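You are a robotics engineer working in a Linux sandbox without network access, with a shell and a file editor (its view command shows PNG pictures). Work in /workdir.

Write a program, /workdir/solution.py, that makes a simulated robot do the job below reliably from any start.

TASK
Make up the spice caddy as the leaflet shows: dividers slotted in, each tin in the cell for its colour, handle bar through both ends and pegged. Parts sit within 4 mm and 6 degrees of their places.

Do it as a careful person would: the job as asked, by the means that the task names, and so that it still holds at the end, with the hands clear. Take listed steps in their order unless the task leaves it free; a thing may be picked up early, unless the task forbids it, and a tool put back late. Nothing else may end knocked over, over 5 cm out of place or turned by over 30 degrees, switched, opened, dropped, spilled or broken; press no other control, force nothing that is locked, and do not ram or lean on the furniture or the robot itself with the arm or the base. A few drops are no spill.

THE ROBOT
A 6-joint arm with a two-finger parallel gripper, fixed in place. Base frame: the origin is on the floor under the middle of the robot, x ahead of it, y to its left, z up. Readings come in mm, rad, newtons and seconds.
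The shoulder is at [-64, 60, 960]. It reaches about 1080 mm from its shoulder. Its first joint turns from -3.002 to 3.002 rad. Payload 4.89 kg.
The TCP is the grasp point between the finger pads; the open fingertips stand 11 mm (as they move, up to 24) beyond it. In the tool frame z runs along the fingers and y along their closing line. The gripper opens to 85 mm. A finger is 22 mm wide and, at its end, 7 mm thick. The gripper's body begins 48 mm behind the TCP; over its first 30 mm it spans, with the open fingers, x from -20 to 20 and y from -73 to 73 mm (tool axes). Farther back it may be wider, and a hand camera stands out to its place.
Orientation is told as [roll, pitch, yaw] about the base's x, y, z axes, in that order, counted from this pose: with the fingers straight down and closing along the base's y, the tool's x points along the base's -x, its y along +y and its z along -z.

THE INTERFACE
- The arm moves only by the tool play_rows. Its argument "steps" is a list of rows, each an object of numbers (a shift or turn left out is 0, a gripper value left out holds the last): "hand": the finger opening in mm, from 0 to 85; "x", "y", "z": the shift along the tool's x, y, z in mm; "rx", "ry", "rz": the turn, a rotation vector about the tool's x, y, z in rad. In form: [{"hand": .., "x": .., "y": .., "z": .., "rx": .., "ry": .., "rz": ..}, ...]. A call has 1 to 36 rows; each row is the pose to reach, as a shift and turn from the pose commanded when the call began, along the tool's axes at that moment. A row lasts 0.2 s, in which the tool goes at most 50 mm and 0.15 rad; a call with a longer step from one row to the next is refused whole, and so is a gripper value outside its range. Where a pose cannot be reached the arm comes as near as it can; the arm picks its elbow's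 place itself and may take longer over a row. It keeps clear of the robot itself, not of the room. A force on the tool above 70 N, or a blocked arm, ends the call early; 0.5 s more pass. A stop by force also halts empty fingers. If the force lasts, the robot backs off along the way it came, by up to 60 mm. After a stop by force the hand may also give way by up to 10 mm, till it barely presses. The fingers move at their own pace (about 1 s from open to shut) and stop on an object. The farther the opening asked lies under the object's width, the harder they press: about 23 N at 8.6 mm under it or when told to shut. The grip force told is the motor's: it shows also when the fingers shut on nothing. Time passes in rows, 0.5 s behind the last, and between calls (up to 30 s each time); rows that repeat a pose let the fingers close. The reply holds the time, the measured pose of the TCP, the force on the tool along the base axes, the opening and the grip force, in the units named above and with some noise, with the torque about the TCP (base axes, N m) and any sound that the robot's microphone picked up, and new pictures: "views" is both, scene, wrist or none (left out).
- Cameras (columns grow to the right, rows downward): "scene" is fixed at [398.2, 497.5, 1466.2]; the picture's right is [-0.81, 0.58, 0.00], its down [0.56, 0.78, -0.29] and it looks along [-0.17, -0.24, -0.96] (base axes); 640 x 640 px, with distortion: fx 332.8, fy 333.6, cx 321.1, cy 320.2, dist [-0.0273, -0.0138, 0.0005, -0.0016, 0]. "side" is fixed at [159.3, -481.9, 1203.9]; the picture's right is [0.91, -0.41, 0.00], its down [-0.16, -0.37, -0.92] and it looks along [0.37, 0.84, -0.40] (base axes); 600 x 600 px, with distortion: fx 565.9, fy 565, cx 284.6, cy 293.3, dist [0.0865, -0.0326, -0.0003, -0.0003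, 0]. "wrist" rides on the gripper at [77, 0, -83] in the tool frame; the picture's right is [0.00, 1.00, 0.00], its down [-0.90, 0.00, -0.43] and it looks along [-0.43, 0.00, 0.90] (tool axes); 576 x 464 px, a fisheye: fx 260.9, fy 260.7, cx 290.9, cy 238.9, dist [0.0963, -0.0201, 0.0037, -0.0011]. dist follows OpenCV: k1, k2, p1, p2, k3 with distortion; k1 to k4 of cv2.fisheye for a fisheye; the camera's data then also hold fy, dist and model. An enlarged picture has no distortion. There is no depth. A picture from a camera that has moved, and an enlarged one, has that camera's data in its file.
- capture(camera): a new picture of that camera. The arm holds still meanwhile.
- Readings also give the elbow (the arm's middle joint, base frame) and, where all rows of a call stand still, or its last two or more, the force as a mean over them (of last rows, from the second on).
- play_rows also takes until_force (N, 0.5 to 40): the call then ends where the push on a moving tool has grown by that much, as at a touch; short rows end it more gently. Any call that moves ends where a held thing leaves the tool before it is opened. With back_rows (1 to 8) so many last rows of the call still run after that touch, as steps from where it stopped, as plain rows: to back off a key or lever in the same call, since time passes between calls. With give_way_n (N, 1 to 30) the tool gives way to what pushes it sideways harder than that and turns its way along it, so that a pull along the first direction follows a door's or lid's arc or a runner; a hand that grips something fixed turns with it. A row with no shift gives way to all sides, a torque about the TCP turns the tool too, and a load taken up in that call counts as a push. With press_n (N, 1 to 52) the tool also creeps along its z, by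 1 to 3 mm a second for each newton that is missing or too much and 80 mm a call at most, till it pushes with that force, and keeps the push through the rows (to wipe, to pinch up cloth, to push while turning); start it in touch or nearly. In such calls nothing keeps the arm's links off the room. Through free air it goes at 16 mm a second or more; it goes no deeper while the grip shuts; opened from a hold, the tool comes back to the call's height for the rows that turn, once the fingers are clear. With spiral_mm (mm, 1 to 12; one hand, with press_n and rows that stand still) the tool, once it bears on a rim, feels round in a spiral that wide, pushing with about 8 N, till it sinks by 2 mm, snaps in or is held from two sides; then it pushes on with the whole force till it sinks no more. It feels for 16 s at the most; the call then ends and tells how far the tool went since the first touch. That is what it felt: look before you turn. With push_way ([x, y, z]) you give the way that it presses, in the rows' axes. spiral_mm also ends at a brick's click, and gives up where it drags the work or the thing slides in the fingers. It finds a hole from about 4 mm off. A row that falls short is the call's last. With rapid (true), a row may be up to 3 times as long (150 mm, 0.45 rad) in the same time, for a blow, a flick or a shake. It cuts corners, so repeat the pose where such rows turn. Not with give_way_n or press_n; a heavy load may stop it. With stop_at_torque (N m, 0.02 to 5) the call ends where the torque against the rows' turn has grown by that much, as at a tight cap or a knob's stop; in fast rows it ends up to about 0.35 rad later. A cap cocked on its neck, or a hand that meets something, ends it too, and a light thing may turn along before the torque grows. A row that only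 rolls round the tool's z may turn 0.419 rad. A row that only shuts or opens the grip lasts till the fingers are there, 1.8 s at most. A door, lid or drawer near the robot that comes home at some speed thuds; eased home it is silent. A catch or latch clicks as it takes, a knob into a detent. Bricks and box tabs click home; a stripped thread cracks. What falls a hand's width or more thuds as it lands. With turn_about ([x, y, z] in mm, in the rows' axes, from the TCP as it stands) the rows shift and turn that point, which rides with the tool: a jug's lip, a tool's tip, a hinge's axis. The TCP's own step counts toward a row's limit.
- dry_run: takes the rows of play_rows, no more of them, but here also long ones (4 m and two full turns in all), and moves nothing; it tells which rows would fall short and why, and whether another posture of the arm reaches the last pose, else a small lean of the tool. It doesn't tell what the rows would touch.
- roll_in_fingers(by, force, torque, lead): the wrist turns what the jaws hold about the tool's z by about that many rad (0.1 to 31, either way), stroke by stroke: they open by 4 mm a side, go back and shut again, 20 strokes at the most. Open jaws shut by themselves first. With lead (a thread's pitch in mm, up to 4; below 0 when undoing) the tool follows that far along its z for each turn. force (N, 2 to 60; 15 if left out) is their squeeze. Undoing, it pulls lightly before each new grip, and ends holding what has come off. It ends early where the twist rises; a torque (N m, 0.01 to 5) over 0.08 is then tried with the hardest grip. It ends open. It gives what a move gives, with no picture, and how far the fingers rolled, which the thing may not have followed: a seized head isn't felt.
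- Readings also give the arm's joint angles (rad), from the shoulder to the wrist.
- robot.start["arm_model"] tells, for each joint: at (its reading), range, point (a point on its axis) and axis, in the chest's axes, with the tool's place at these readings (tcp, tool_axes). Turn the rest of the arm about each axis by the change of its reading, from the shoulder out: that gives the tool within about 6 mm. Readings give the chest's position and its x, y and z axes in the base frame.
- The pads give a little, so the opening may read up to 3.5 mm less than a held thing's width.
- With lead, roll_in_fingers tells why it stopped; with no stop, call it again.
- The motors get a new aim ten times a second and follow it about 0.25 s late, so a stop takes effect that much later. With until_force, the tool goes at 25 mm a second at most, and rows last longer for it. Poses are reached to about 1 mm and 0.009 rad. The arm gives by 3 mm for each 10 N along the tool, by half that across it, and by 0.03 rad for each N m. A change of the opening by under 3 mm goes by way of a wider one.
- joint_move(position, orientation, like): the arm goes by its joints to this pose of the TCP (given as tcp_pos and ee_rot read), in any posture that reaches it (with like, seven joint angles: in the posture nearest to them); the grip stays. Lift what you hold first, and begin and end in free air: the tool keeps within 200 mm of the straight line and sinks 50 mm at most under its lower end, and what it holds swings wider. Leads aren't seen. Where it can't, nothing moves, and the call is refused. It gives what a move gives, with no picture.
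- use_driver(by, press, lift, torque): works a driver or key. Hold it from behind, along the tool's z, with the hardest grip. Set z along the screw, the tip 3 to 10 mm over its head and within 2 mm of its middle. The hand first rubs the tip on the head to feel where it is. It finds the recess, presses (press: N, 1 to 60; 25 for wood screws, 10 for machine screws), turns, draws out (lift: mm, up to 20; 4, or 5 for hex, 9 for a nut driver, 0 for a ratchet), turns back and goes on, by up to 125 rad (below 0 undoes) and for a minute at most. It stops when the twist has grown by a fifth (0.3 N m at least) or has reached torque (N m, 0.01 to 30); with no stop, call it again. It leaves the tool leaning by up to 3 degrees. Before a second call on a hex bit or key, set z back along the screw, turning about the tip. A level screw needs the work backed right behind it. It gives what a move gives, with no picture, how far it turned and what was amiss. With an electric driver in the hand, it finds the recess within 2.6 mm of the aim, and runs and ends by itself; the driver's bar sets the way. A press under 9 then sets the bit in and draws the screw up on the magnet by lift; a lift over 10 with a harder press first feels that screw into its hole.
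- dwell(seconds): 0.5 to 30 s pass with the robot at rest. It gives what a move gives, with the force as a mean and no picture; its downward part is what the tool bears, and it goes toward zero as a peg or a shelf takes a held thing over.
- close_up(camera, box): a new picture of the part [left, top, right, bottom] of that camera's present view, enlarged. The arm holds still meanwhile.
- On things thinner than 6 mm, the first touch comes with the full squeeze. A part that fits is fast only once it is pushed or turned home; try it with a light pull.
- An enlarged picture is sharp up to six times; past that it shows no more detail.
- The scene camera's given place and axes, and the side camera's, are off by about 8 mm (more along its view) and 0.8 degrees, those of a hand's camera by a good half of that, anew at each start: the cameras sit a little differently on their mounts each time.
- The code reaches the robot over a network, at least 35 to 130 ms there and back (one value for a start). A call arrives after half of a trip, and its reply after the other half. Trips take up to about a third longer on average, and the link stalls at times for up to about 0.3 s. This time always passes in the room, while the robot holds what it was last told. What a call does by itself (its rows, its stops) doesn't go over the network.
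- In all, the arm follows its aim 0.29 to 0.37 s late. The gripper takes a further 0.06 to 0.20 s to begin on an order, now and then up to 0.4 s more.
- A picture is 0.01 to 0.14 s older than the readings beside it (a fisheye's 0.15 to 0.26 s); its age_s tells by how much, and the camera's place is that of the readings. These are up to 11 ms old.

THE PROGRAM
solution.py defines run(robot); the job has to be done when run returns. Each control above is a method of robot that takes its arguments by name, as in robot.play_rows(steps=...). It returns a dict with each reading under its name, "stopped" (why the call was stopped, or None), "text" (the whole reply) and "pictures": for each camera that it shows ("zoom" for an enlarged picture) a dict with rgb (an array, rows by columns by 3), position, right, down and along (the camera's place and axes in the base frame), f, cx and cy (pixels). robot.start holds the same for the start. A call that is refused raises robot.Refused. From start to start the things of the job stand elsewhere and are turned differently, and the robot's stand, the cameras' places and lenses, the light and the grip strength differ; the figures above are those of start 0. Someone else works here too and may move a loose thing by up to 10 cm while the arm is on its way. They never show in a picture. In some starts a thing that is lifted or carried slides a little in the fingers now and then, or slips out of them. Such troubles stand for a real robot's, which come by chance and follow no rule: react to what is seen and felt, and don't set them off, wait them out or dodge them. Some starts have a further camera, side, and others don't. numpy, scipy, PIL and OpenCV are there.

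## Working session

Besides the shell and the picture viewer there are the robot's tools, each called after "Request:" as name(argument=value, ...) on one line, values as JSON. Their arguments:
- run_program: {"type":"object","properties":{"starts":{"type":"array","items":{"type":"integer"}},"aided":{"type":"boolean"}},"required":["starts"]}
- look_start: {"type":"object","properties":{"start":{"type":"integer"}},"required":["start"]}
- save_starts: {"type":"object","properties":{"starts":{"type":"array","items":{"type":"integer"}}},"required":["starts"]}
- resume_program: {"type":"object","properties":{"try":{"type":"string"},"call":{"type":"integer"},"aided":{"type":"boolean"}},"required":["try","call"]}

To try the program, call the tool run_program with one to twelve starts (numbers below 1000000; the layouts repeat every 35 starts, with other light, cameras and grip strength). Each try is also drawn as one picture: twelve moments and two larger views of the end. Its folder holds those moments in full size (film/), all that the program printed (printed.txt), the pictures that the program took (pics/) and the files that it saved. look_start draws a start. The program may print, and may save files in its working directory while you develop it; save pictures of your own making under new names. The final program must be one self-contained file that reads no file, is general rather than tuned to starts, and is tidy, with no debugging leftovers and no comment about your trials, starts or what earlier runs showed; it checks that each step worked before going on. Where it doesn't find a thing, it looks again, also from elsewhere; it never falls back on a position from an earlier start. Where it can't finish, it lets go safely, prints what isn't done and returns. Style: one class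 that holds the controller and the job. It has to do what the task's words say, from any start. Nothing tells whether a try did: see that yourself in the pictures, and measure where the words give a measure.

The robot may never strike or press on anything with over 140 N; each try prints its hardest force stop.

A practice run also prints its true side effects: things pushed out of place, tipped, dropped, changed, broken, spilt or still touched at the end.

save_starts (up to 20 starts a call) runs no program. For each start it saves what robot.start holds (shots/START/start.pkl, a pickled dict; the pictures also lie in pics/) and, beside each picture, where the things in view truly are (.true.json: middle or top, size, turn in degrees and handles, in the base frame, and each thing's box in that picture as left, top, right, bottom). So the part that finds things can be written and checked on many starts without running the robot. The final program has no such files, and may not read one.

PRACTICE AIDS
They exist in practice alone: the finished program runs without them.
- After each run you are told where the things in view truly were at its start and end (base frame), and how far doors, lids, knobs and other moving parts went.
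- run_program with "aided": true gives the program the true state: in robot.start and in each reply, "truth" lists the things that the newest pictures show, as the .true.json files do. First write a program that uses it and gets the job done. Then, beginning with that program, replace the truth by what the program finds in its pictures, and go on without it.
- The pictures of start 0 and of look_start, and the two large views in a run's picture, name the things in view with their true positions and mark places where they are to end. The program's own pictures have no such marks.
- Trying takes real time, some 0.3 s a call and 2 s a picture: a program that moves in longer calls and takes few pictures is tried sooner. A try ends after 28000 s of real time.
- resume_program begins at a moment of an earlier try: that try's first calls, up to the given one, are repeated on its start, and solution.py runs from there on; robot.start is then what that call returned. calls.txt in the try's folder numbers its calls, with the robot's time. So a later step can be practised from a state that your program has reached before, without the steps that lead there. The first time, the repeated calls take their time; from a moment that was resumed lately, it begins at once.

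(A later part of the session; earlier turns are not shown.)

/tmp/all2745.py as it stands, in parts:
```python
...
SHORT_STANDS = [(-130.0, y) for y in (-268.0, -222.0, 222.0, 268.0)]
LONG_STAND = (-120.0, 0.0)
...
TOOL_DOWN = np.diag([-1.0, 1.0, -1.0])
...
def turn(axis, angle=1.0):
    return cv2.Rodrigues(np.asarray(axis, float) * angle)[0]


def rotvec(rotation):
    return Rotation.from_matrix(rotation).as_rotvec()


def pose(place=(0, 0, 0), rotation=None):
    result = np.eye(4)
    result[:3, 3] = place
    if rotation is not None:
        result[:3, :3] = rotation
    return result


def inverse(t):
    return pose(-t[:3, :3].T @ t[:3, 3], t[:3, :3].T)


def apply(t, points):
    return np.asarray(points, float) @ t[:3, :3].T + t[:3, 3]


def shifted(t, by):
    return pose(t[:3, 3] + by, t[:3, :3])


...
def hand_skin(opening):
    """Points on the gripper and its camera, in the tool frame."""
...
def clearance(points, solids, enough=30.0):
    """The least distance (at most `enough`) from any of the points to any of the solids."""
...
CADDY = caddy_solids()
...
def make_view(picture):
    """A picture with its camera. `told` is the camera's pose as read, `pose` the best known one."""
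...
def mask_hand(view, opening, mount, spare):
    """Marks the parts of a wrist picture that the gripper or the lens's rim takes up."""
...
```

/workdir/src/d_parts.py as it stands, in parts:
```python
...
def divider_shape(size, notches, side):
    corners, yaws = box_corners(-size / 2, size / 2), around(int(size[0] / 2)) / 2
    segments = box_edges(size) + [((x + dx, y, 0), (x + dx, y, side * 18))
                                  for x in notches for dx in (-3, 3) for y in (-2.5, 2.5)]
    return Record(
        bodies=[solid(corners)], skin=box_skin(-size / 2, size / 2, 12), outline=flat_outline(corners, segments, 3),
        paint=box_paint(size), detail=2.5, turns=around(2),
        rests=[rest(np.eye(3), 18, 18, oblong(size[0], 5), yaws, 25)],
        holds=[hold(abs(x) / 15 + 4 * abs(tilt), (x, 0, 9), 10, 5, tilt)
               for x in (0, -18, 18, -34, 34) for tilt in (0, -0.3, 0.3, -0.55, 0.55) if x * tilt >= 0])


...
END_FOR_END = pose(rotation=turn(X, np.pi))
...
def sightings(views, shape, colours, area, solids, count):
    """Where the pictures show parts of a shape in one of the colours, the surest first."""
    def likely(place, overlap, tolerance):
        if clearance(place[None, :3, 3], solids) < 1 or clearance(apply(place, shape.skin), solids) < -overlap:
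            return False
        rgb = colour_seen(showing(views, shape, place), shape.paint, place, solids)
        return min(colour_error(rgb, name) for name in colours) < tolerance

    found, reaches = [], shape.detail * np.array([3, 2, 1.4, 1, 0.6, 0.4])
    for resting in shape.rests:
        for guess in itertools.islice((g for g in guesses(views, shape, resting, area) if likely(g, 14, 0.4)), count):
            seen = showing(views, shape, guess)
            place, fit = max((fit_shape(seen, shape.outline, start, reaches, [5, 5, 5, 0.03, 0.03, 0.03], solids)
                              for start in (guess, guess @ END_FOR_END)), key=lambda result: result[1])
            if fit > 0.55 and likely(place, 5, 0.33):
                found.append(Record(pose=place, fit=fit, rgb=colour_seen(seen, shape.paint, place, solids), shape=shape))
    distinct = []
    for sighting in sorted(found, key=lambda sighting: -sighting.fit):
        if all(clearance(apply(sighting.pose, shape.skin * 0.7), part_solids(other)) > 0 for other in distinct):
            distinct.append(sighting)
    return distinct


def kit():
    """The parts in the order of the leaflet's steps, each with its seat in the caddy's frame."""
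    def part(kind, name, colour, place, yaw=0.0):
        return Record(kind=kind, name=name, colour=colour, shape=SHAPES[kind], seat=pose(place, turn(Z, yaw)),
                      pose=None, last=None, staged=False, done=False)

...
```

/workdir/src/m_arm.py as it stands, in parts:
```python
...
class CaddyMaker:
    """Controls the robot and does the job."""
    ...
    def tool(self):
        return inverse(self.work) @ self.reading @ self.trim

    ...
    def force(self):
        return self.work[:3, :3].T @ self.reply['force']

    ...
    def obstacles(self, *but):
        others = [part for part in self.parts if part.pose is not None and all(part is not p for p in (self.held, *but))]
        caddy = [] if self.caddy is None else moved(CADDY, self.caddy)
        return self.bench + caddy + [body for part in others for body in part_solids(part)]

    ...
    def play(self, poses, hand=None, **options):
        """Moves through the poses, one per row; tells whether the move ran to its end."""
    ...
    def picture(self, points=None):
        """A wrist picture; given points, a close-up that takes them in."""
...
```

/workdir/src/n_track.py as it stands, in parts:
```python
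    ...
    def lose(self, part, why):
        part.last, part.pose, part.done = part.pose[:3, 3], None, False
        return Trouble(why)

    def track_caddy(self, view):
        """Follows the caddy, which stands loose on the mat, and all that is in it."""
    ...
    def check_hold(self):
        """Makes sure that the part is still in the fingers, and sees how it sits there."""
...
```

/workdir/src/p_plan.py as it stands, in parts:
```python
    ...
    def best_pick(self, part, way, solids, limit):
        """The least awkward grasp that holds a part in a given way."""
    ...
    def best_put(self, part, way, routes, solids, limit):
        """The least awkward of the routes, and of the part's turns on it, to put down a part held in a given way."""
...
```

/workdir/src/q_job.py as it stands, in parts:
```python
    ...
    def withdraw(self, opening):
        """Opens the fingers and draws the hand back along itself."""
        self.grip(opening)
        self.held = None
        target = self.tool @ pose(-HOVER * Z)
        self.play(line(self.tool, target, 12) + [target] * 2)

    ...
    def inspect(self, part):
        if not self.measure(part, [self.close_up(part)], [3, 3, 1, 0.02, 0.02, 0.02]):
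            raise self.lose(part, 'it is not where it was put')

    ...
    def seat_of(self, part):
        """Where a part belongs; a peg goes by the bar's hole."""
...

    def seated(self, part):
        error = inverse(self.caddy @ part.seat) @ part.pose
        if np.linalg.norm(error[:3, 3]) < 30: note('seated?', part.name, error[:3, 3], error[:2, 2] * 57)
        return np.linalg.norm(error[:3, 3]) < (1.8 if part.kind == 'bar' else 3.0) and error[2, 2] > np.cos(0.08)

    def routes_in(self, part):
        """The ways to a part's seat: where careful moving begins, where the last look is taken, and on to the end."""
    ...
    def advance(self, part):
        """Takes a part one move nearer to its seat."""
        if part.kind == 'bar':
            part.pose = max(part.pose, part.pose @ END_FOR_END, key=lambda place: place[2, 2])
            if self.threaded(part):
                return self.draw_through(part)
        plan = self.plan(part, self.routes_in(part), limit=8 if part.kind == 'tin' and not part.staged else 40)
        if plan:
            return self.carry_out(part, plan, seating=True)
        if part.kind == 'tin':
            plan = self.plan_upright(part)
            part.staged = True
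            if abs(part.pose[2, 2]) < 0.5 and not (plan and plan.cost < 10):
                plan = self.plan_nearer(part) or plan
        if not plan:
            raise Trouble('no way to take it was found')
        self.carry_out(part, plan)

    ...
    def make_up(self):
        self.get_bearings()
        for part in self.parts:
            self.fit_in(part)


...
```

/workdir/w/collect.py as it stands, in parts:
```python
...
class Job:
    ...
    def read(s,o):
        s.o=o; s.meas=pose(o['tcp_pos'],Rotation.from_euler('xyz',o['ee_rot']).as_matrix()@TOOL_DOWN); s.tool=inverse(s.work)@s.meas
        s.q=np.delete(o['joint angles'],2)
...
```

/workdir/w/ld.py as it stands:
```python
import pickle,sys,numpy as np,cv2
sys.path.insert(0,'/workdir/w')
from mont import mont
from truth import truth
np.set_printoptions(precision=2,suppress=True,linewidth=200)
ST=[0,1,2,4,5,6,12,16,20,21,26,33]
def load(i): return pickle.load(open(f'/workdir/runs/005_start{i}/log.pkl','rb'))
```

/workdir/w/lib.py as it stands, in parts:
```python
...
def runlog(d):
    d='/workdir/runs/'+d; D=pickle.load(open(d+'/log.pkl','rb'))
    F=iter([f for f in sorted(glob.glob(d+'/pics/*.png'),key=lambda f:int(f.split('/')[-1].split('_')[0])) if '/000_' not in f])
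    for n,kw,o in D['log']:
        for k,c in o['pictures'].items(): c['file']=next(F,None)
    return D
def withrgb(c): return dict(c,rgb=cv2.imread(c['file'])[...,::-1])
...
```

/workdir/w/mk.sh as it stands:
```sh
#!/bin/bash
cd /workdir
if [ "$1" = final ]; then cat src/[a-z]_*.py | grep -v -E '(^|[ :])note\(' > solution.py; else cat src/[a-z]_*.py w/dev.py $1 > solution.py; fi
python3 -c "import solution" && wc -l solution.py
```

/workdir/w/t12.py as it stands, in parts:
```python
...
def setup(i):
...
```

```bash
cd /workdir && cat w/lib.py w/t12.py && cat runs/008_start7/notes.txt | tr -s ' ' | cut -c1-130 | head -30; ls runs/008_start7
```

```text
import os; os.environ['OPENBLAS_NUM_THREADS']='1'
import glob,time
from ld import *
import os
_s=''.join(open(f).read() for f in sorted(glob.glob('/workdir/src/[a-z]_*.py'))); _f='/tmp/all%d.py'%os.getpid(); open(_f,'w').write(_s); exec(compile(_s,_f,'exec'))
def twork(i):
    T,O,R,a=truth(i); return pose(O+R@[120,0,0],R)
def draw(v,P,k=2,im=None,col=(0,255,0)):
    if im is None: im=cv2.resize((v.rgb[...,::-1]*255).astype(np.uint8),None,fx=k,fy=k,interpolation=cv2.INTER_CUBIC)
    for u in (project(v,P)+.5)*k-.5:
        if abs(u).max()<5000: cv2.circle(im,(int(round(u[0]*4)),int(round(u[1]*4))),4,col,-1,cv2.LINE_AA,2)
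    return im
def wv(c,w=85):
    v=make_view(c); mask_hand(v,w,np.eye(4),6); return v
def six(t): return np.r_[t[:3,3],rotvec(t[:3,:3])*1000]
def survey(i,names=('survey','high')):
    C=pickle.load(open('/workdir/w/calib.pkl','rb')); w,m=C[i]; V=[]
    for l in load(i)['log']:
        if l['name'] in names:
            v=make_view(l['pic']); mask_hand(v,85,m,3); v.pose=inverse(w)@v.told@m; V.append(v)
    T=[dict(t,p=apply(inverse(w),t['centre'])) for t in truth(i)[0]]
    return V,T
def runlog(d):
    d='/workdir/runs/'+d; D=pickle.load(open(d+'/log.pkl','rb'))
    F=iter([f for f in sorted(glob.glob(d+'/pics/*.png'),key=lambda f:int(f.split('/')[-1].split('_')[0])) if '/000_' not in f])
    for n,kw,o in D['log']:
        for k,c in o['pictures'].items(): c['file']=next(F,None)
    return D
def withrgb(c): return dict(c,rgb=cv2.imread(c['file'])[...,::-1])
SV=['006_start2']+['007_start%d'%i for i in (1,21,33,26,4,16,20)]
def zsurvey(d,n=25):
    D=runlog(d); w,m=pickle.load(open(f'/workdir/runs/{d}/calib.pkl','rb')); V=[]
    for _,kw,o in D['log']:
        for c in o['pictures'].values():
            if len(V)<n: v=make_view(withrgb(c)); mask_hand(v,85,m,3); v.pose=inverse(w)@v.told@m; V.append(v)
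    T=[dict(t,p=apply(inverse(w),t['centre'])) for t in truth(int(d.split('start')[1]))[0]]
    return V[1:],T
from lib import *
import os
def setup(i):
    st=pickle.load(open(f'/workdir/shots/{i}/start.pkl','rb')); j=CaddyMaker(Record(start=st)); j.work=twork(i); j.caddy=pose()
    if not os.path.exists(f'lf{i}.tmp'):
        V=[make_view(st['pictures'][k]) for k in ('scene','side')]
        for v in V: calibrate([v],j.work,(20,14,10,7,5,3))
        pickle.dump(find_leaflet(V),open(f'lf{i}.tmp','wb'))
    j.bench=bench_solids()+pickle.load(open(f'lf{i}.tmp','rb')); j.parts=kit(); T=truth(i)[0]
    for p in j.parts:
        if 'divider' in p.kind: p.pose=p.seat
        elif p.kind!='peg':
            t=[t for t in T if t['name'].split()[0]==p.name.split()[0]][0]; R=turn(Z,np.radians(t['yaw']))
            if p.kind=='tin' and t['tilt']>45: R=R@turn(X,np.pi/2)@turn(Z,np.pi/2)
            p.pose=inverse(j.work)@pose(t['centre'],R)
    return j
if __name__=='__main__':
 for i in range(int(sys.argv[1]),35,2):
    j=setup(i); out=[]; t=time.time()
    for p in j.parts:
        if p.kind!='tin': continue
        ly=p.pose[2,2]<.5; P=p.pose
        for f in [pose(),END_FOR_END][:1+ly]:
            p.pose=P@f; a=j.plan(p,[[shifted(p.seat,h*Z) for h in (92,45,0)]],limit=12); r=np.hypot(*(apply(j.work,p.pose[:3,3])-[60,0,0])[:2])
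            if a is None or a.cost>6:
                def opts():
                    b=j.plan_upright(p)
                    if b and b.cost<10: return 'ok'
                    c=j.plan_nearer(p) if ly else None
                    return (b or c) and f"{b and round(b.cost)}/{c and (round(c.cost),c.pick.width)}"
                o=opts()
                if not o:
                    o='NONE'
                    for q in j.parts:
                        if q is not p and q.pose is not None and gap(q.pose,p.pose)[0]<200:
                            with supposing(q,None): x=opts()
                            if x: o=f'without {q.colour} {x}'; break
                if o!='ok': out.append(f"{p.colour}{'-LY'*int(ly)} r{r:.0f} {o};".replace('None','-'))
        p.pose=p.seat
    print(i,round(time.time()-t),*out,flush=True)
[51] calib [561.1 429.9 748.5 -0.6 -1. -0.4] [-6.7 4. 1.1 9.6 0.4 2.6] 0.87
[51] found black tin [-155.4 394. 30.2] [ 0. -0. 1.] 0.89 0.16 10
[51] found green tin [ 18. -265. 39.8] [0. 0. 1.] 0.88 0.21 10
[51] found pink tin [-240. 124. 30.2] [ 0. -0. 1.] 0.82 0.09 10
[51] found white tin [-244.9 -263.9 32.5] [-0. -0. -1.] 0.79 0.09 10
[51] found blue tin [ 105.1 -203. 39.7] [0. 0. 1.] 0.87 0.1 10
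[51] found red tin [ 123.1 -300.9 39.7] [0. 0. 1.] 0.86 0.17 10
[51] found yellow tin [-74. 401. 30.3] [ 0. -0. 1.] 0.86 0.09 10
[51] found purple tin [-113.9 -403.9 29.8] [0. 0. 1.] 0.88 0.07 10
[51] found orange tin [-228.1 53. 30.2] [ 0. -0. 1.] 0.89 0.06 10
[51] found teal tin [ 65. 288. 40.1] [ 0. -0. 1.] 0.88 0.08 10
[51] found handle bar [-172.4 0. 18.1] [ 0. -0. 1.] 0.96 0.04 1
[51] found long divider [-120.2 0. 18.2] [ 0. -0. 1.] 0.87 0.17 1
[51] found short divider 1 [-130.3 -268. 18.2] [0. 0. 1.] 0.92 0.11 4
[51] found short divider 2 [-130.2 -222. 18.3] [0. 0. 1.] 0.95 0.08 4
[51] found short divider 3 [-130.3 222. 18.6] [-0. -0. 1.] 0.87 0.06 4
[51] found short divider 4 [-130.3 268. 18.4] [ 0. -0. 1.] 0.92 0.03 4
[51] found right peg [-111.1 -351. 31.8] [ 0. -0. 1.] 0.91 0.01 2
[51] found left peg [185.8 270. 21.5] [-0. -0. 1.] 0.89 0.14 2
[51] TROUBLE short divider 1 no way to take it was found
[51] TROUBLE short divider 1 no way to take it was found
[51] TROUBLE short divider 1 no way to take it was found
[51] TROUBLE short divider 1 no way to take it was found
[51] TROUBLE short divider 1 no way to take it was found
[51] TROUBLE short divider 1 no way to take it was found
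[51] TROUBLE short divider 1 no way to take it was found
calls.txt
film
film.png
log.pkl
notes.txt
pics
printed.txt
solution.py
```

View /workdir/start0/pics/000_side.png

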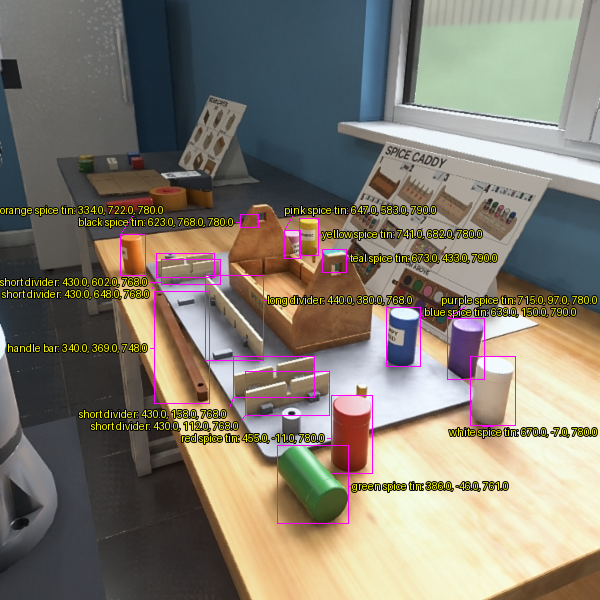

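```bash
cd /workdir && cat > w/dev.py <<'EOF'

import pickle as _pk, time as _tm, traceback as _tb, copy as _cp, base64 as _b64, zlib as _zl
np.set_printoptions(precision=1,suppress=True,linewidth=200)
def six(t): return np.r_[t[:3,3],rotvec(t[:3,:3])*1000]
_LOG=[]; _F=[None]; _ST={}; _RESUME=None
def note(*a):
    print(f'[{len(_LOG)}]',*a,file=_F[0],flush=True)
def _strip(o): return dict(o,pictures={k:{a:b for a,b in c.items() if a!='rgb'} for k,c in (o.get('pictures') or {}).items()})
def _snap(j):
    d={k:v for k,v in vars(j).items() if k not in ('robot','parts','held','reply','lens')}
    d['parts']=[{k:v for k,v in vars(p).items() if k!='shape'} for p in j.parts]; d['reply']=_strip(j.reply)
    d['lens']={k:v for k,v in vars(j.lens).items() if k not in ('rgb','lab','usable')}; d['lensshape']=j.lens.rgb.shape
    return _cp.deepcopy(d)
def _restore(d,robot):
    j=CaddyMaker.__new__(CaddyMaker); d=_cp.deepcopy(d); vars(j).update(d); j.robot=robot; j.held=None
    j.parts=[Record(**{**vars(k),**p}) for k,p in zip(kit(),d['parts'])]; j.lens=Record(rgb=np.zeros(d['lensshape']),**d['lens'])
    return j
_adv=CaddyMaker.advance
def _advance(self,part,*a,**k):
    _ST[len(_LOG)]=_snap(self); return _adv(self,part,*a,**k)
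CaddyMaker.advance=_advance
class Logged:
    def __init__(s,robot): s.r=robot; s.start=robot.start; s.Refused=robot.Refused
    def __getattr__(s,name):
        def call(**kw):
            o=getattr(s.r,name)(**kw)
            _LOG.append((name,kw,_strip(o)))
            return o
        return call
_run=run
def run(robot):
    _F[0]=open('notes.txt','w'); t=_tm.time()
    try:
        if _RESUME:
            j=_restore(_pk.loads(_zl.decompress(_b64.b64decode(_RESUME))),Logged(robot)); j.reply=robot.start; j.get_bearings=lambda:None; j.make_up()
        else: _run(Logged(robot))
    except Exception: print(_tb.format_exc()[-700:])
    finally: _pk.dump(dict(start=robot.start,log=_LOG,states=_ST),open('log.pkl','wb'))
    print('calls',len(_LOG),'real',round(_tm.time()-t),'cpu',round(_tm.process_time()))
EOF
cat >> w/lib.py <<'EOF'
np.set_printoptions(precision=1,suppress=True,linewidth=200)
def note(*a): print(*a)
def state(d,n=None):
    import copy
    D=runlog(d); S=D['states']; n=max(k for k in S if n is None or k<=n); d=copy.deepcopy(S[n])
    j=CaddyMaker.__new__(CaddyMaker); vars(j).update(d); j.held=None; j.D=D; j.n=n
    j.parts=[Record(**{**vars(k),**p}) for k,p in zip(kit(),d['parts'])]; j.lens=Record(rgb=np.zeros(d['lensshape']),**d['lens'])
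    return j
def viewat(j,n):
    """view of call n (1-based count as in notes)"""
    o=j.D['log'][n-1][2]; v=make_view(withrgb(list(o['pictures'].values())[0])); v.pose=inverse(j.work)@v.told@j.mount; v.cast=j.cast
    w=[x[2]['gripper_width'] for x in j.D['log'][:n] if 'gripper_width' in x[2]][-1]; mask_hand(v,min(max(w,0),85),j.mount,2.5); return v
def P(j,name): return next(p for p in j.parts if name in p.name)
EOF
cat > w/resume.py <<'EOF'
import sys,pickle,zlib,base64,os
D=pickle.load(open(f'/workdir/runs/{sys.argv[1]}/log.pkl','rb')); n=max(k for k in D['states'] if k<=int(sys.argv[2]))
open('/tmp/res.py','w').write('_RESUME=%r\n'%base64.b64encode(zlib.compress(pickle.dumps(D['states'][n])))+(open(sys.argv[3]).read() if len(sys.argv)>3 else ''))
os.system('/workdir/w/mk.sh /tmp/res.py'); print('resume at call',n)
EOF
cd w && cat > t14.py <<'EOF'
from t12 import *
j=setup(7)
for p,s in zip(j.parts,SHORT_STANDS): p.pose=pose((*s,18))
j.parts[4].pose=pose((*LONG_STAND,18),turn(Z,np.pi/2))
p=j.parts[0]; S=j.obstacles(p)
print(apply(inverse(j.work),j.base[:3,3]))
for w in p.shape.holds:
    a=j.best_pick(p,w,S,40); b=j.best_put(p,w,j.routes_in(p),S,40)
    t=p.seat@w.tool
    print(six(w.tool@pose(rotation=TOOL_DOWN))[[0,2,4]],round(a.cost,1),round(b.cost,1),[round(clearance(apply(t,hand_skin(o)),CADDY),1) for o in (5,12)])
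EOF
python3 t14.py
```

```text
[-500.  -429.9  210. ]
[ 0.  23.3  0. ] 0.0 40 [np.float64(-4.7), np.float64(-5.1)]
[  -4.2   22.6 -300. ] 0.1 40 [np.float64(-4.7), np.float64(-5.1)]
[  4.2  22.6 300. ] 0.1 40 [np.float64(-4.7), np.float64(-5.1)]
[  -7.5   21.2 -550. ] 40 40 [np.float64(-4.7), np.float64(-5.1)]
[  7.5  21.2 550. ] 0.3 40 [np.float64(-4.7), np.float64(-5.1)]
[-18.   23.3   0. ] 1.1 40 [np.float64(-4.7), np.float64(-5.1)]
[ -22.2   22.6 -300. ] 4.0 40 [np.float64(-4.7), np.float64(-5.1)]
[ -25.5   21.2 -550. ] 40 40 [np.float64(2.5), np.float64(1.4)]
[18.  23.3  0. ] 1.1 40 [np.float64(-4.7), np.float64(-5.1)]
[ 22.2  22.6 300. ] 4.0 40 [np.float64(-4.7), np.float64(-5.1)]
[ 25.5  21.2 550. ] 2.8 40 [np.float64(2.5), np.float64(1.4)]
[-34.   23.3   0. ] 1.1 40 [np.float64(-4.7), np.float64(-5.1)]
[ -38.2   22.6 -300. ] 4.3 40 [np.float64(2.5), np.float64(1.4)]
[ -41.5   21.2 -550. ] 40 4.3 [np.float64(4.3), np.float64(4.4)]
[34.  23.3  0. ] 1.1 40 [np.float64(-4.7), np.float64(-5.1)]
[ 38.2  22.6 300. ] 4.3 40 [np.float64(2.5), np.float64(1.4)]
[ 41.5  21.2 550. ] 40 4.3 [np.float64(4.3), np.float64(4.4)]
```

```bash
cd /workdir && python3 - <<'EOF'
import re
def sub(f,a,b):
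    s=open(f).read(); assert s.count(a)==1,(f,a,s.count(a)); open(f,'w').write(s.replace(a,b))
sub('src/d_parts.py',"for x in (0, -18, 18, -34, 34) for tilt in (0, -0.3, 0.3, -0.55, 0.55) if x * tilt >= 0])",
 "for x in (0, -14, 14, -26, 26, -34, 34) for tilt in np.arange(-5, 6) * 0.14 if x * tilt >= 0])")
sub('src/d_parts.py',"""                              for start in (guess, guess @ END_FOR_END)), key=lambda result: result[1])""",
"""                              for start in (guess, guess @ END_FOR_END) if start[2, 2] > -0.5),
                             key=lambda result: result[1])""")
sub('src/q_job.py',"""        plan = self.plan(part, self.routes_in(part), limit=8 if part.kind == 'tin' and not part.staged else 40)
""","""        plan = self.plan(part, self.routes_in(part), limit=8 if part.kind == 'tin' and not part.staged else 40)
        for twin in self.parts:
            if (twin.kind, twin.colour) == (part.kind, part.colour) and twin is not part and self.loose(twin):
                part.pose, twin.pose = twin.pose, part.pose
                easier = self.plan(part, self.routes_in(part), limit=plan.cost - 1 if plan else 40)
                if not easier:
                    part.pose, twin.pose = twin.pose, part.pose
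                plan = easier or plan
""")
sub('src/q_job.py',"""    def seated(self, part):""","""    def loose(self, part):
        return part.pose is not None and not part.done

    def seated(self, part):""")
EOF
cat > w/ed.py <<'EOF'
def sub(f,a,b):
    f='/workdir/src/'+f+'.py'; s=open(f).read(); assert s.count(a)==1,(f,a,s.count(a)); open(f,'w').write(s.replace(a,b))
EOF
w/mk.sh
```

```text
1370 solution.py
```

Request:
run_program(starts=[7])

```text
start 7: the program ran to its end; ended at 180 s after 85 calls; force stops 0; side effects: none; picture: runs/009_start7/film.png
truly, at the start (base frame, mm): short divider middle [430.0, 652.0, 768.0], turned 0.0 degrees; short divider middle [430.0, 698.0, 768.0], turned 0.0 degrees; short divider middle [430.0, 208.0, 768.0], turned 0.0 degrees; short divider middle [430.0, 162.0, 768.0], turned 0.0 degrees; long divider middle [440.0, 430.0, 768.0], turned -90.0 degrees; black spice tin middle [405.0, 824.0, 780.0], turned -18.0 degrees; green spice tin middle [578.0, 165.0, 790.0], turned 126.0 degrees; pink spice tin middle [320.0, 554.0, 780.0], turned 100.0 degrees; white spice tin middle [315.0, 166.0, 780.0], turned 118.0 degrees; blue spice tin middle [665.0, 227.0, 790.0], turned 19.0 degrees; red spice tin middle [683.0, 129.0, 790.0], turned 157.0 degrees; yellow spice tin middle [486.0, 831.0, 780.0], turned 21.0 degrees; purple spice tin middle [446.0, 26.0, 780.0], turned 122.0 degrees; orange spice tin middle [332.0, 483.0, 780.0], turned -6.0 degrees; teal spice tin middle [625.0, 718.0, 790.0], turned 99.0 degrees; handle bar middle [388.0, 430.0, 768.0], turned -90.0 degrees
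truly, at the end (base frame, mm): short divider middle [560.0, 343.0, 786.0], turned 0.0 degrees; short divider middle [430.0, 698.0, 768.0], turned 0.0 degrees; short divider middle [560.0, 402.0, 786.0], turned 0.0 degrees; short divider middle [441.0, 179.0, 764.0], turned 1.0 degrees; long divider middle [440.0, 430.0, 768.0], turned -90.0 degrees; black spice tin middle [405.0, 824.0, 780.0], turned -18.0 degrees; green spice tin middle [578.0, 165.0, 790.0], turned 126.0 degrees; pink spice tin middle [320.0, 554.0, 780.0], turned 100.0 degrees; white spice tin middle [315.0, 166.0, 780.0], turned 118.0 degrees; blue spice tin middle [665.0, 227.0, 790.0], turned 19.0 degrees; red spice tin middle [683.0, 129.0, 790.0], turned 157.0 degrees; yellow spice tin middle [486.0, 831.0, 780.0], turned 21.0 degrees; purple spice tin middle [446.0, 26.0, 780.0], turned 122.0 degrees; orange spice tin middle [332.0, 483.0, 780.0], turned -6.0 degrees; teal spice tin middle [625.0, 718.0, 790.0], turned 99.0 degrees; handle bar middle [388.0, 430.0, 768.0], turned -90.0 degrees
short divider 3: a move was stopped: stopped in row 8: the held thing left the tool; the commanded pose is now the measured one
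tion.py", line 1351, in _advance
    _ST[len(_LOG)]=_snap(self); return _adv(self,part,*a,**k)
                                       ~~~~^^^^^^^^^^^^^^^^^^
  File "solution.py", line 1297, in advance
    return self.carry_out(part, plan, seating=True)
           ~~~~~~~~~~~~~~^^^^^^^^^^^^^^^^^^^^^^^^^^
  File "solution.py", line 1202, in carry_out
    self.travel(plan.route[0] @ inverse(self.in_hand))
    ~~~~~~~~~~~^^^^^^^^^^^^^^^^^^^^^^^^^^^^^^^^^^^^^^^
  File "solution.py", line 916, in travel
    raise Trouble(f"a move was stopped: {self.reply['stopped']}")
<run_path>.Trouble: a move was stopped: stopped in row 8: the held thing left the tool; the commanded pose is now the measured one

calls 85 real 186 cpu 32
```

```bash
cd /workdir && cat > w/n.sh <<'EOF'
#!/bin/bash
tr -s ' ' < /workdir/runs/$1/notes.txt | sed -e 's/\[ /[/g' -e 's/ \]/]/g' -e 's/\. / /g' -e 's/\.\]/]/g' -e 's/-0\([] ]\)/0\1/g' -e 's/stopped in row [0-9]*: the force.*/F/' | cut -c1-140
EOF
chmod +x w/n.sh; w/n.sh 009_start7 | grep -v found; cd w; python3 -c "
from lib import *
j=state('009_start7')
for n in range(j.n,len(j.D['log'])):
    nm,kw,o=j.D['log'][n]
    if 'tcp_pos' in o: j.reply=o; print(n+1,nm,len(kw.get('steps',[])),o['time'],j.tool[:3,3],o['gripper_width'],o['grip_force'])
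print(o['text'])
"
```

```text
[51] calib [561.1 429.9 748.4 -0.2 -1.1 -0.2] [-7 3.9 1 9.5 1.1 2.8] 0.87
[51] plan short divider 1 9.2 hold [-23.2 0 19.9 0 -700 0] 21 to [0 -87 36]
[53] measure short divider 1 [-0.1 -0.3 -0.1] [-3 0.1 1.7] 0.93
[55] grasp short divider 1 [0.6 0 0.3 -2.9 -0.8 3.9] 4.8 [-0.5 -0.2 1.4]
[58] guide [-0.2 -0.1 0.4 4.2 -1.7 1.2] [-0.4 0 0] None
[60] in hand short divider 1 [-1.4 -0.2 -0.7 1.2 15.5 -0.1] 0.79 4.8
[61] caddy [0.2 -0.2 -0.1 0 0 1.3] 0.76
[62] guide [0.1 0.4 1.6 -1.4 4.6 -0.7] [-1.6 0.7 2] F
[65] measure short divider 1 [-1 0.1 -0.8] [5.3 -6.7 0.7] 0.88
[65] seated? short divider 1 [-0.9 0.4 0.8] [-0.1 -0.2]
[65] plan short divider 2 0.0 hold [0 0 23.3 0 0 0] 21 to [0.3 -29.2 35.9]
[67] measure short divider 2 [0.1 0.1 0] [2.1 0.1 0] 0.83
[69] grasp short divider 2 [-0.2 0.4 -0.3 3.1 2.2 0.1] 4.8 [-0.7 -0.1 -0.1]
[72] guide [0.5 -0.2 0.4 0.6 -4.2 -1.8] [-0.6 0.5 -0.4] None
[74] in hand short divider 2 [-0.2 -0.1 0.5 -0.8 2.3 0] 0.87 4.8
[75] caddy [-0.1 0.1 -0.1 0 0 -0.5] 0.88
[76] guide [0.4 0.9 -0.7 2.4 0.1 -0.1] [-0.2 -0.1 0.4] F
[79] measure short divider 2 [-0.1 -0.4 -0.1] [0.2 -1.6 1] 0.86
[79] seated? short divider 2 [0.3 0.5 -0.8] [-0.1 -0.2]
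[79] plan short divider 3 0.0 hold [0 0 23.3 0 0 0] 21 to [0 29.1 35.9]
[81] measure short divider 3 [0.2 0 0] [1.5 0.2 0.6] 0.88
[83] grasp short divider 3 [-0.7 0.1 1 7.3 2.4 0.4] 5.0 [0.4 -0.2 0.3]
[85] TROUBLE short divider 3 a move was stopped: stopped in row 8: the held thing left the tool; the commanded pose is now the measured one
80 play_rows 16 170.6 [-129.7 -268.7  111.7] 20.9 0.1
82 play_rows 11 174.2 [-129.5 -268.3   40.9] 20.9 0.0
83 play_rows 2 176.0 [-129.5 -268.2   40.8] 5.0 33.5
84 play_rows 5 177.7 [-128.8 -268.5   81.9] 5.0 33.7
85 play_rows 18 179.9 [ -74.6 -204.7  228.5] 0.0 28.5
time: 179.9
tcp_pos: [485.3, 225.4, 976.8]
ee_rot: [-0.005, -0.001, -0.002]
force: [0.1, 1.6, -1.1]
moment: [-0.05, 0.06, 0.0]
gripper_width: 0.0
grip_force: 28.5
joint angles: [0.206, 0.016, 0.0, 1.993, 2.007, 1.576, 0.208]
elbow: [66.8, 7.1, 1383.7]
joints allow a turn about the tool's z of: [2.793, -3.142]
chest position: [0.6, 0.9, 960.1]
chest axes: [[1.0, 0.0002, -0.0006], [-0.0002, 1.0, -0.0007], [0.0006, 0.0007, 1.0]]
stopped in row 8: the held thing left the tool; the commanded pose is now the measured one
```

View /workdir/runs/009_start7/film.png

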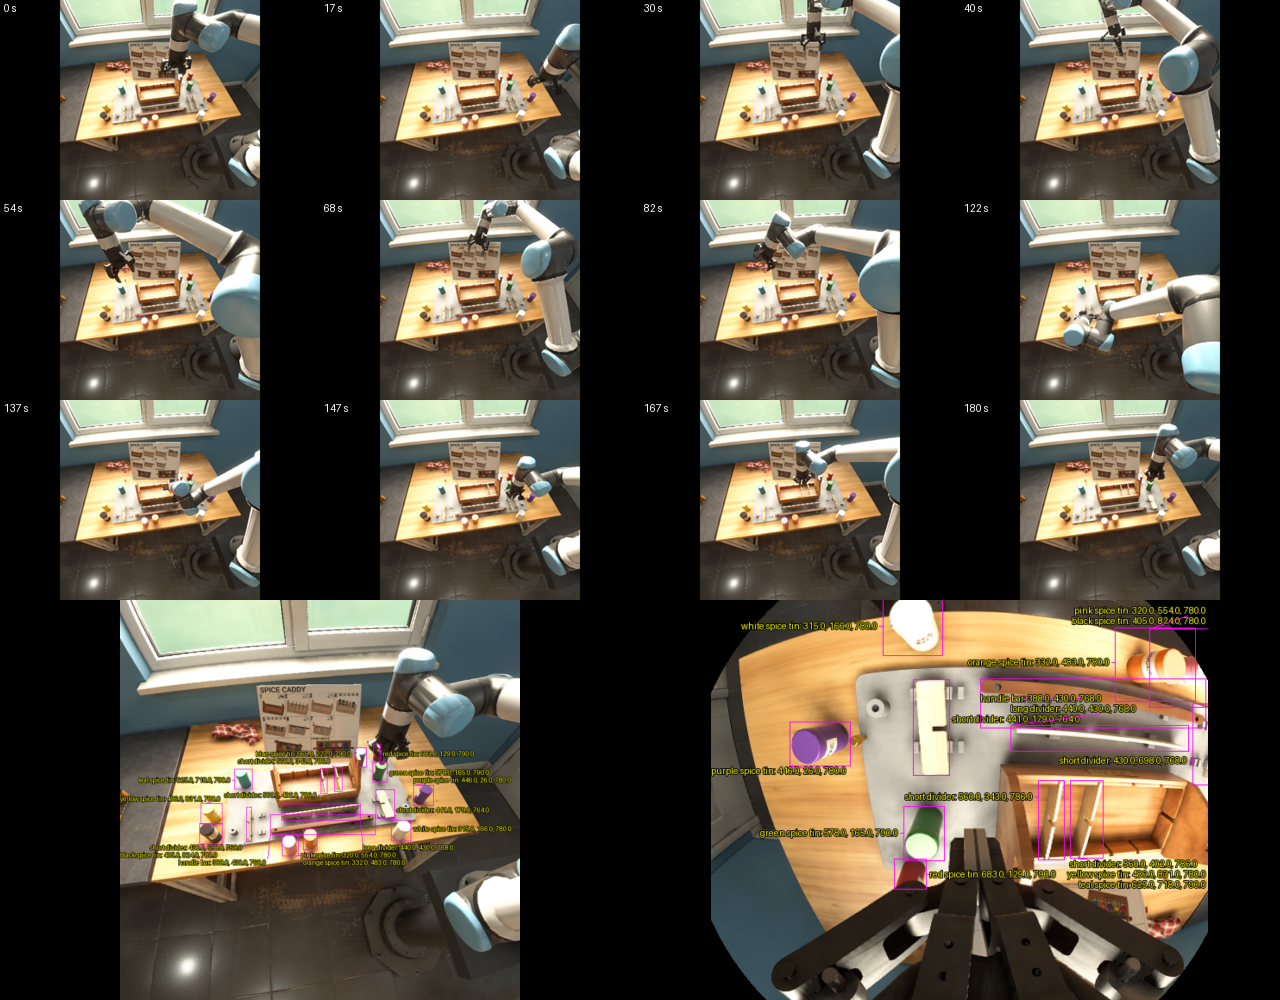

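```bash
cd /workdir/w && python3 - <<'EOF'
from ed import sub
sub('m_arm',"""            self.reply = self.robot.play_rows(steps=rows, **options)
            if self.reply['stopped']:""","""            before = self.opening
            self.reply = self.robot.play_rows(steps=rows, **options)
            if self.held and (self.opening < before - 3.5 or 'left the tool' in str(self.reply['stopped'])):
                part, self.held = self.held, None
                part.pose = self.tool @ self.in_hand
                raise self.lose(part, 'it slipped out of the fingers')
            if self.reply['stopped']:""")
sub('q_job',"""                if self.held:
                    raise
""","""                if self.held or 'found' in str(trouble):
                    raise
""")
EOF
./mk.sh
```

```text
1375 solution.py
```

Request:
run_program(starts=[2,6])

```text
start 2: the program ran to its end; ended at 183 s after 92 calls; force stops 0; side effects: sc cross3 is still touched; picture: runs/010_start2/film.png
truly, at the start (base frame, mm): short divider middle [530.0, 552.0, 768.0], turned 0.0 degrees; short divider middle [530.0, 598.0, 768.0], turned 0.0 degrees; short divider middle [530.0, 108.0, 768.0], turned 0.0 degrees; short divider middle [530.0, 62.0, 768.0], turned 0.0 degrees; long divider middle [540.0, 330.0, 768.0], turned -90.0 degrees; black spice tin middle [615.0, 662.0, 790.0], turned -107.0 degrees; green spice tin middle [824.0, 9.0, 780.0], turned -150.0 degrees; pink spice tin middle [753.0, 679.0, 790.0], turned 88.0 degrees; white spice tin middle [726.0, -53.0, 780.0], turned 140.0 degrees; blue spice tin middle [840.0, 51.0, 761.0], turned 71.0 degrees; red spice tin middle [578.0, -23.0, 790.0], turned 11.0 degrees; yellow spice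 tin middle [407.0, 489.0, 780.0], turned -55.0 degrees; purple spice tin middle [644.0, -74.0, 780.0], turned 17.0 degrees; orange spice tin middle [482.0, 739.0, 780.0], turned -165.0 degrees; teal spice tin middle [835.0, 583.0, 780.0], turned -16.0 degrees; handle bar middle [488.0, 330.0, 768.0], turned -90.0 degrees
truly, at the end (base frame, mm): short divider middle [530.0, 552.0, 768.0], turned 0.0 degrees; short divider middle [530.0, 598.0, 768.0], turned 0.0 degrees; short divider middle [530.0, 108.0, 768.0], turned 0.0 degrees; short divider middle [661.0, 243.0, 830.0], turned 0.0 degrees; long divider middle [540.0, 330.0, 768.0], turned -90.0 degrees; black spice tin middle [615.0, 662.0, 790.0], turned -107.0 degrees; green spice tin middle [824.0, 9.0, 780.0], turned -150.0 degrees; pink spice tin middle [753.0, 679.0, 790.0], turned 88.0 degrees; white spice tin middle [726.0, -53.0, 780.0], turned 140.0 degrees; blue spice tin middle [840.0, 51.0, 761.0], turned 71.0 degrees; red spice tin middle [578.0, -23.0, 790.0], turned 11.0 degrees; yellow spice tin middle [407.0, 489.0, 780.0], turned -55.0 degrees; purple spice tin middle [644.0, -74.0, 780.0], turned 17.0 degrees; orange spice tin middle [482.0, 739.0, 780.0], turned -165.0 degrees; teal spice tin middle [835.0, 583.0, 780.0], turned -16.0 degrees; handle bar middle [488.0, 330.0, 768.0], turned -90.0 degrees
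short divider 1: it does not go in
 line 1336, in run
    CaddyMaker(robot).make_up()
    ~~~~~~~~~~~~~~~~~~~~~~~~~^^
  File "solution.py", line 1332, in make_up
    self.fit_in(part)
    ~~~~~~~~~~~^^^^^^
  File "solution.py", line 1318, in fit_in
    self.advance(part)
    ~~~~~~~~~~~~^^^^^^
  File "solution.py", line 1356, in _advance
    _ST[len(_LOG)]=_snap(self); return _adv(self,part,*a,**k)
                                       ~~~~^^^^^^^^^^^^^^^^^^
  File "solution.py", line 1302, in advance
    return self.carry_out(part, plan, seating=True)
           ~~~~~~~~~~~~~~^^^^^^^^^^^^^^^^^^^^^^^^^^
  File "solution.py", line 1220, in carry_out
    raise Trouble('it does not go in')
<run_path>.Trouble: it does not go in

calls 92 real 199 cpu 36

start 6: the program ran to its end; ended at 168 s after 78 calls; force stops 0; side effects: sc cross3 is still touched; picture: runs/010_start6/film.png
truly, at the start (base frame, mm): short divider middle [480.0, 602.0, 768.0], turned 0.0 degrees; short divider middle [480.0, 648.0, 768.0], turned 0.0 degrees; short divider middle [480.0, 158.0, 768.0], turned 0.0 degrees; short divider middle [480.0, 112.0, 768.0], turned 0.0 degrees; long divider middle [490.0, 380.0, 768.0], turned -90.0 degrees; black spice tin middle [368.0, 413.0, 780.0], turned 56.0 degrees; green spice tin middle [771.0, 60.0, 780.0], turned -70.0 degrees; pink spice tin middle [815.0, 642.0, 761.0], turned -88.0 degrees; white spice tin middle [692.0, 59.0, 790.0], turned -159.0 degrees; blue spice tin middle [685.0, 178.0, 790.0], turned 20.0 degrees; red spice tin middle [378.0, 233.0, 780.0], turned -55.0 degrees; yellow spice tin middle [605.0, 794.0, 780.0], turned -53.0 degrees; purple spice tin middle [554.0, -26.0, 780.0], turned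 -50.0 degrees; orange spice tin middle [416.0, 806.0, 762.0], turned 5.0 degrees; teal spice tin middle [618.0, 644.0, 790.0], turned 39.0 degrees; handle bar middle [438.0, 380.0, 768.0], turned -90.0 degrees
truly, at the end (base frame, mm): short divider middle [480.0, 602.0, 768.0], turned 0.0 degrees; short divider middle [480.0, 648.0, 768.0], turned 0.0 degrees; short divider middle [480.0, 158.0, 768.0], turned 0.0 degrees; short divider middle [612.0, 293.0, 836.0], turned 0.0 degrees; long divider middle [490.0, 380.0, 768.0], turned -90.0 degrees; black spice tin middle [368.0, 413.0, 780.0], turned 56.0 degrees; green spice tin middle [771.0, 60.0, 780.0], turned -70.0 degrees; pink spice tin middle [815.0, 642.0, 761.0], turned -88.0 degrees; white spice tin middle [692.0, 59.0, 790.0], turned -159.0 degrees; blue spice tin middle [685.0, 178.0, 790.0], turned 20.0 degrees; red spice tin middle [378.0, 233.0, 780.0], turned -55.0 degrees; yellow spice tin middle [605.0, 794.0, 780.0], turned -53.0 degrees; purple spice tin middle [554.0, -26.0, 780.0], turned -50.0 degrees; orange spice tin middle [416.0, 806.0, 762.0], turned 5.0 degrees; teal spice tin middle [618.0, 644.0, 790.0], turned 39.0 degrees; handle bar middle [438.0, 380.0, 768.0], turned -90.0 degrees
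short divider 1: it does not go in
 line 1336, in run
    CaddyMaker(robot).make_up()
    ~~~~~~~~~~~~~~~~~~~~~~~~~^^
  File "solution.py", line 1332, in make_up
    self.fit_in(part)
    ~~~~~~~~~~~^^^^^^
  File "solution.py", line 1318, in fit_in
    self.advance(part)
    ~~~~~~~~~~~~^^^^^^
  File "solution.py", line 1356, in _advance
    _ST[len(_LOG)]=_snap(self); return _adv(self,part,*a,**k)
                                       ~~~~^^^^^^^^^^^^^^^^^^
  File "solution.py", line 1302, in advance
    return self.carry_out(part, plan, seating=True)
           ~~~~~~~~~~~~~~^^^^^^^^^^^^^^^^^^^^^^^^^^
  File "solution.py", line 1220, in carry_out
    raise Trouble('it does not go in')
<run_path>.Trouble: it does not go in

calls 78 real 177 cpu 35
```

```bash
cd /workdir && w/n.sh 010_start2 | grep -v found; w/n.sh 010_start6 | grep -v found | head -12; cd w; python3 -c "
from lib import *
j=state('010_start2')
for n in range(len(j.D['log'])-6,len(j.D['log'])):
    nm,kw,o=j.D['log'][n]
    print(n+1,nm,[c['file'] for c in o['pictures'].values()])
"; cat mont.py
```

```text
[51] calib [659.2 331 748.7 -0.4 -0.6 0.7] [0.9 -0.1 -11.4 2.3 -2.2 10] 0.87
[51] plan short divider 1 10.2 hold [23.2 0 19.9 0 700 0] 21 to [0 -87 36]
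[53] measure short divider 1 [0.1 -0.2 -0.1] [0.1 -0.5 -0.4] 0.92
[55] grasp short divider 1 [0.1 0.6 -0.7 -1 5.4 0.7] 4.8 [-0.2 -0.2 -0.1]
[58] guide [0.2 -0.2 -0.6 0.6 -0.8 1.8] [-0.4 -0.4 -0.6] None
[60] in hand short divider 1 [-0.4 0.4 0 0.5 -1.1 -0.4] 0.83 4.8
[61] caddy [-0.1 -0.8 -0.1 0 0 -1.2] 0.87
[62] guide [0.4 0.2 4.6 1.8 -2.8 -2.9] [0.3 2 -0.7] F
[65] measure short divider 1 [0.4 0.5 -0.6] [0.3 -12.9 4.6] 0.91
[65] seated? short divider 1 [0.8 0.7 4] [-0.9 -0.1]
[65] seated? short divider 1 [0.8 0.7 4] [-0.9 -0.1]
[65] plan short divider 1 6.7 hold [33.6 0 21.1 0 560 0] 21 to [-0.2 -87.8 35.9]
[67] measure short divider 1 [0.3 0 -0.1] [0 -0.3 -0.7] 0.91
[69] grasp short divider 1 [0.8 0.1 -0.3 0.1 -3.8 -0.8] 4.7 [0.2 0 -1.1]
[72] guide [0 0 -0.2 0.7 -0.8 -6.1] [-0.4 -0.4 -0.1] None
[74] in hand short divider 1 [0.5 0.4 1.3 -0.3 -3.4 0.7] 0.86 4.7
[75] caddy [-0.5 -0.4 0 0 0 -0.7] 0.92
[76] guide [0.2 0.4 34.1 4.8 3.1 0.2] [0.6 -0.2 0.8] F
[79] in hand short divider 1 [0.6 0 0.9 0.2 5.5 -0.3] 0.86 4.7
[80] caddy [-0.5 -0.3 0 0 0 -1] 0.91
[81] guide [-0.5 0 32.9 2.1 0.2 2] [-0.4 1 0.4] F
[84] in hand short divider 1 [0.5 0 0.4 0.2 12.3 -0.4] 0.86 4.7
[85] caddy [-0.3 -0.8 0.1 0 0 -1.4] 0.94
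[86] guide [-0.3 0.6 7.1 2.3 -7.4 -3.4] [-0.4 0.5 -1.3] F
[89] in hand short divider 1 [-0.2 0 0.2 0 4.4 0] 0.86 4.7
[90] caddy [-0.3 -0.5 0.2 0 0 -1.8] 0.9
[91] guide [-0.4 -0.3 8.1 2.1 -2.5 5.4] [-0.7 0.8 -1.7] F
[92] TROUBLE short divider 1 it does not go in
[51] calib [610.1 379.1 748.4 -1 -0.7 -0.1] [-3.5 1.5 -0.7 6.1 3.8 5.1] 0.9
[51] plan short divider 1 9.4 hold [23.2 0 19.9 0 700 0] 21 to [0 -87 36]
[53] measure short divider 1 [0.1 -0.2 -0.2] [0.8 -0.6 0.1] 0.93
[55] grasp short divider 1 [-0.1 1.2 0.3 -0.9 3 -2.5] 4.8 [-0.8 0.4 0.1]
[58] guide [0 0.8 0 0 1.1 -4.5] [-0.3 0.2 -1] None
[60] in hand short divider 1 [0.1 -0.2 2.1 -4.3 -15.3 -2.1] 0.9 4.8
[61] caddy [0.2 -0.5 0.2 0 0 -1] 0.91
[62] guide [0 0 31.3 3.5 -2 3.7] [0.5 1 0] F
[65] in hand short divider 1 [0.1 0 1.5 -1.5 -10.3 -2.1] 0.9 4.8
[66] caddy [0.3 -0.3 0.2 0 0 -1.3] 0.89
[67] guide [0 0.3 30.5 -4.7 2.3 -5.5] [0.8 0 -0.4] F
[70] in hand short divider 1 [-0.1 0 1.2 0.8 -12.7 -0.8] 0.8 4.8
87 play_rows []
88 play_rows []
89 close_up ['/workdir/runs/010_start2/pics/109_zoom.png']
90 capture ['/workdir/runs/010_start2/pics/110_wrist.png']
91 play_rows []
92 play_rows []
import cv2,numpy as np,sys
def mont(files,cols,w,out,labels=None):
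    ims=[]
    for k,f in enumerate(files):
        im=cv2.imread(f) if isinstance(f,str) else f
        h=int(im.shape[0]*w/im.shape[1]); im=cv2.resize(im,(w,h),interpolation=cv2.INTER_AREA if w<im.shape[1] else cv2.INTER_CUBIC)
        cv2.putText(im,str(labels[k]) if labels else (f[-24:] if isinstance(f,str) else str(k)),(4,14),0,0.45,(0,255,255),1)
        ims.append(im)
    H=max(i.shape[0] for i in ims)
    ims=[np.pad(i,((0,H-i.shape[0]),(0,0),(0,0))) for i in ims]
    while len(ims)%cols: ims.append(np.zeros_like(ims[0]))
    cv2.imwrite(out,np.vstack([np.hstack(ims[i:i+cols]) for i in range(0,len(ims),cols)]))
if __name__=='__main__':
    mont(sys.argv[4:],int(sys.argv[2]),int(sys.argv[3]),sys.argv[1])
```

```bash
cd /workdir/w; python3 mont.py m.png 2 620 ../runs/010_start2/pics/109_zoom.png ../runs/010_start2/pics/110_wrist.png; python3 -c "
from lib import *
j=state('010_start2')
for n in (62,76,81,86,91):
    nm,kw,o=j.D['log'][n-1]
    print(len(kw['steps']),o['stopped'],o['moment'],o['time'])
"
```

```text
8 stopped in row 8: the force on the tool changed by as much as was asked; the commanded pose now lies on the row's line, as far along as the tool got [0.0, 0.01, 0.06] 143.5
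8 stopped in row 4: the force on the tool changed by as much as was asked; the commanded pose now lies on the row's line, as far along as the tool got [0.0, 0.01, 0.0] 164.3
8 stopped in row 5: the force on the tool changed by as much as was asked; the commanded pose now lies on the row's line, as far along as the tool got [0.0, -0.02, 0.0] 168.7
8 stopped in row 8: the force on the tool changed by as much as was asked; the commanded pose now lies on the row's line, as far along as the tool got [0.01, -0.13, 0.06] 174.2
8 stopped in row 8: the force on the tool changed by as much as was asked; the commanded pose now lies on the row's line, as far along as the tool got [0.04, -0.12, -0.1] 180.6
```

View /workdir/w/m.png

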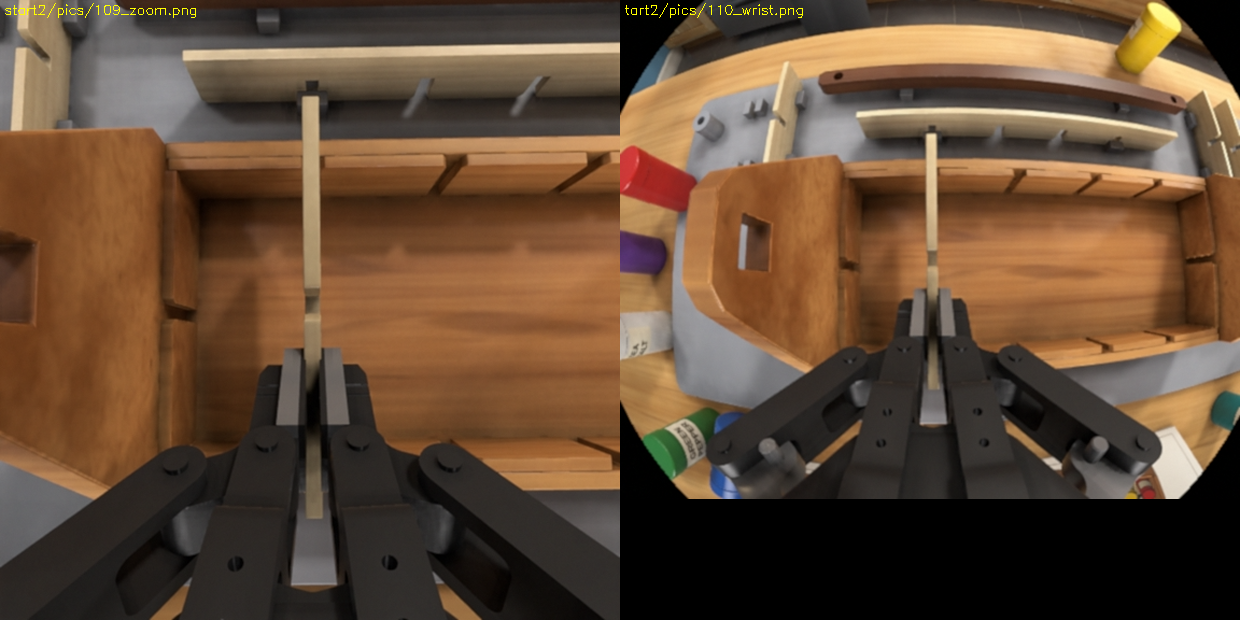

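```bash
cd /workdir/w; cat > x1.py <<'EOF'
def _x(self):
    p=self.parts[0]; self.held=p
    self.in_hand=inverse(self.tool)@shifted(p.seat,44*Z); self.check_hold(); self.check_hold(); self.track_caddy(self.picture())
    seat=self.seat_of(p)
    def rep(t): note(t,six(inverse(seat)@self.tool@self.in_hand),self.force,np.array(self.reply['moment'])*1000)
    def go(d,n=4):
        self.play([shifted(seat,d)@inverse(self.in_hand)]*n); rep(d)
    for z in (42,38,35,32,28,22,16): go((0,0,z))
    for d in ((1,0,16),(2,0,16),(0,0,16),(-1,0,16),(-2,0,16),(0,0,16),(0,1,16),(0,2,16),(0,0,16),(0,-1,16),(0,-2,16)): go(d)
    for z in (14,10,8,6,4,2,0,-2,-4,0,3,6,12): go((0,0,z))
    self.check_hold(); self.track_caddy(self.picture())
    p.pose=self.tool@self.in_hand; self.withdraw(12); p.pose=seat; self.inspect(p)
CaddyMaker.make_up=_x
EOF
python3 resume.py 010_start2 92 x1.py
```

```text
1389 solution.py
resume at call 65
```

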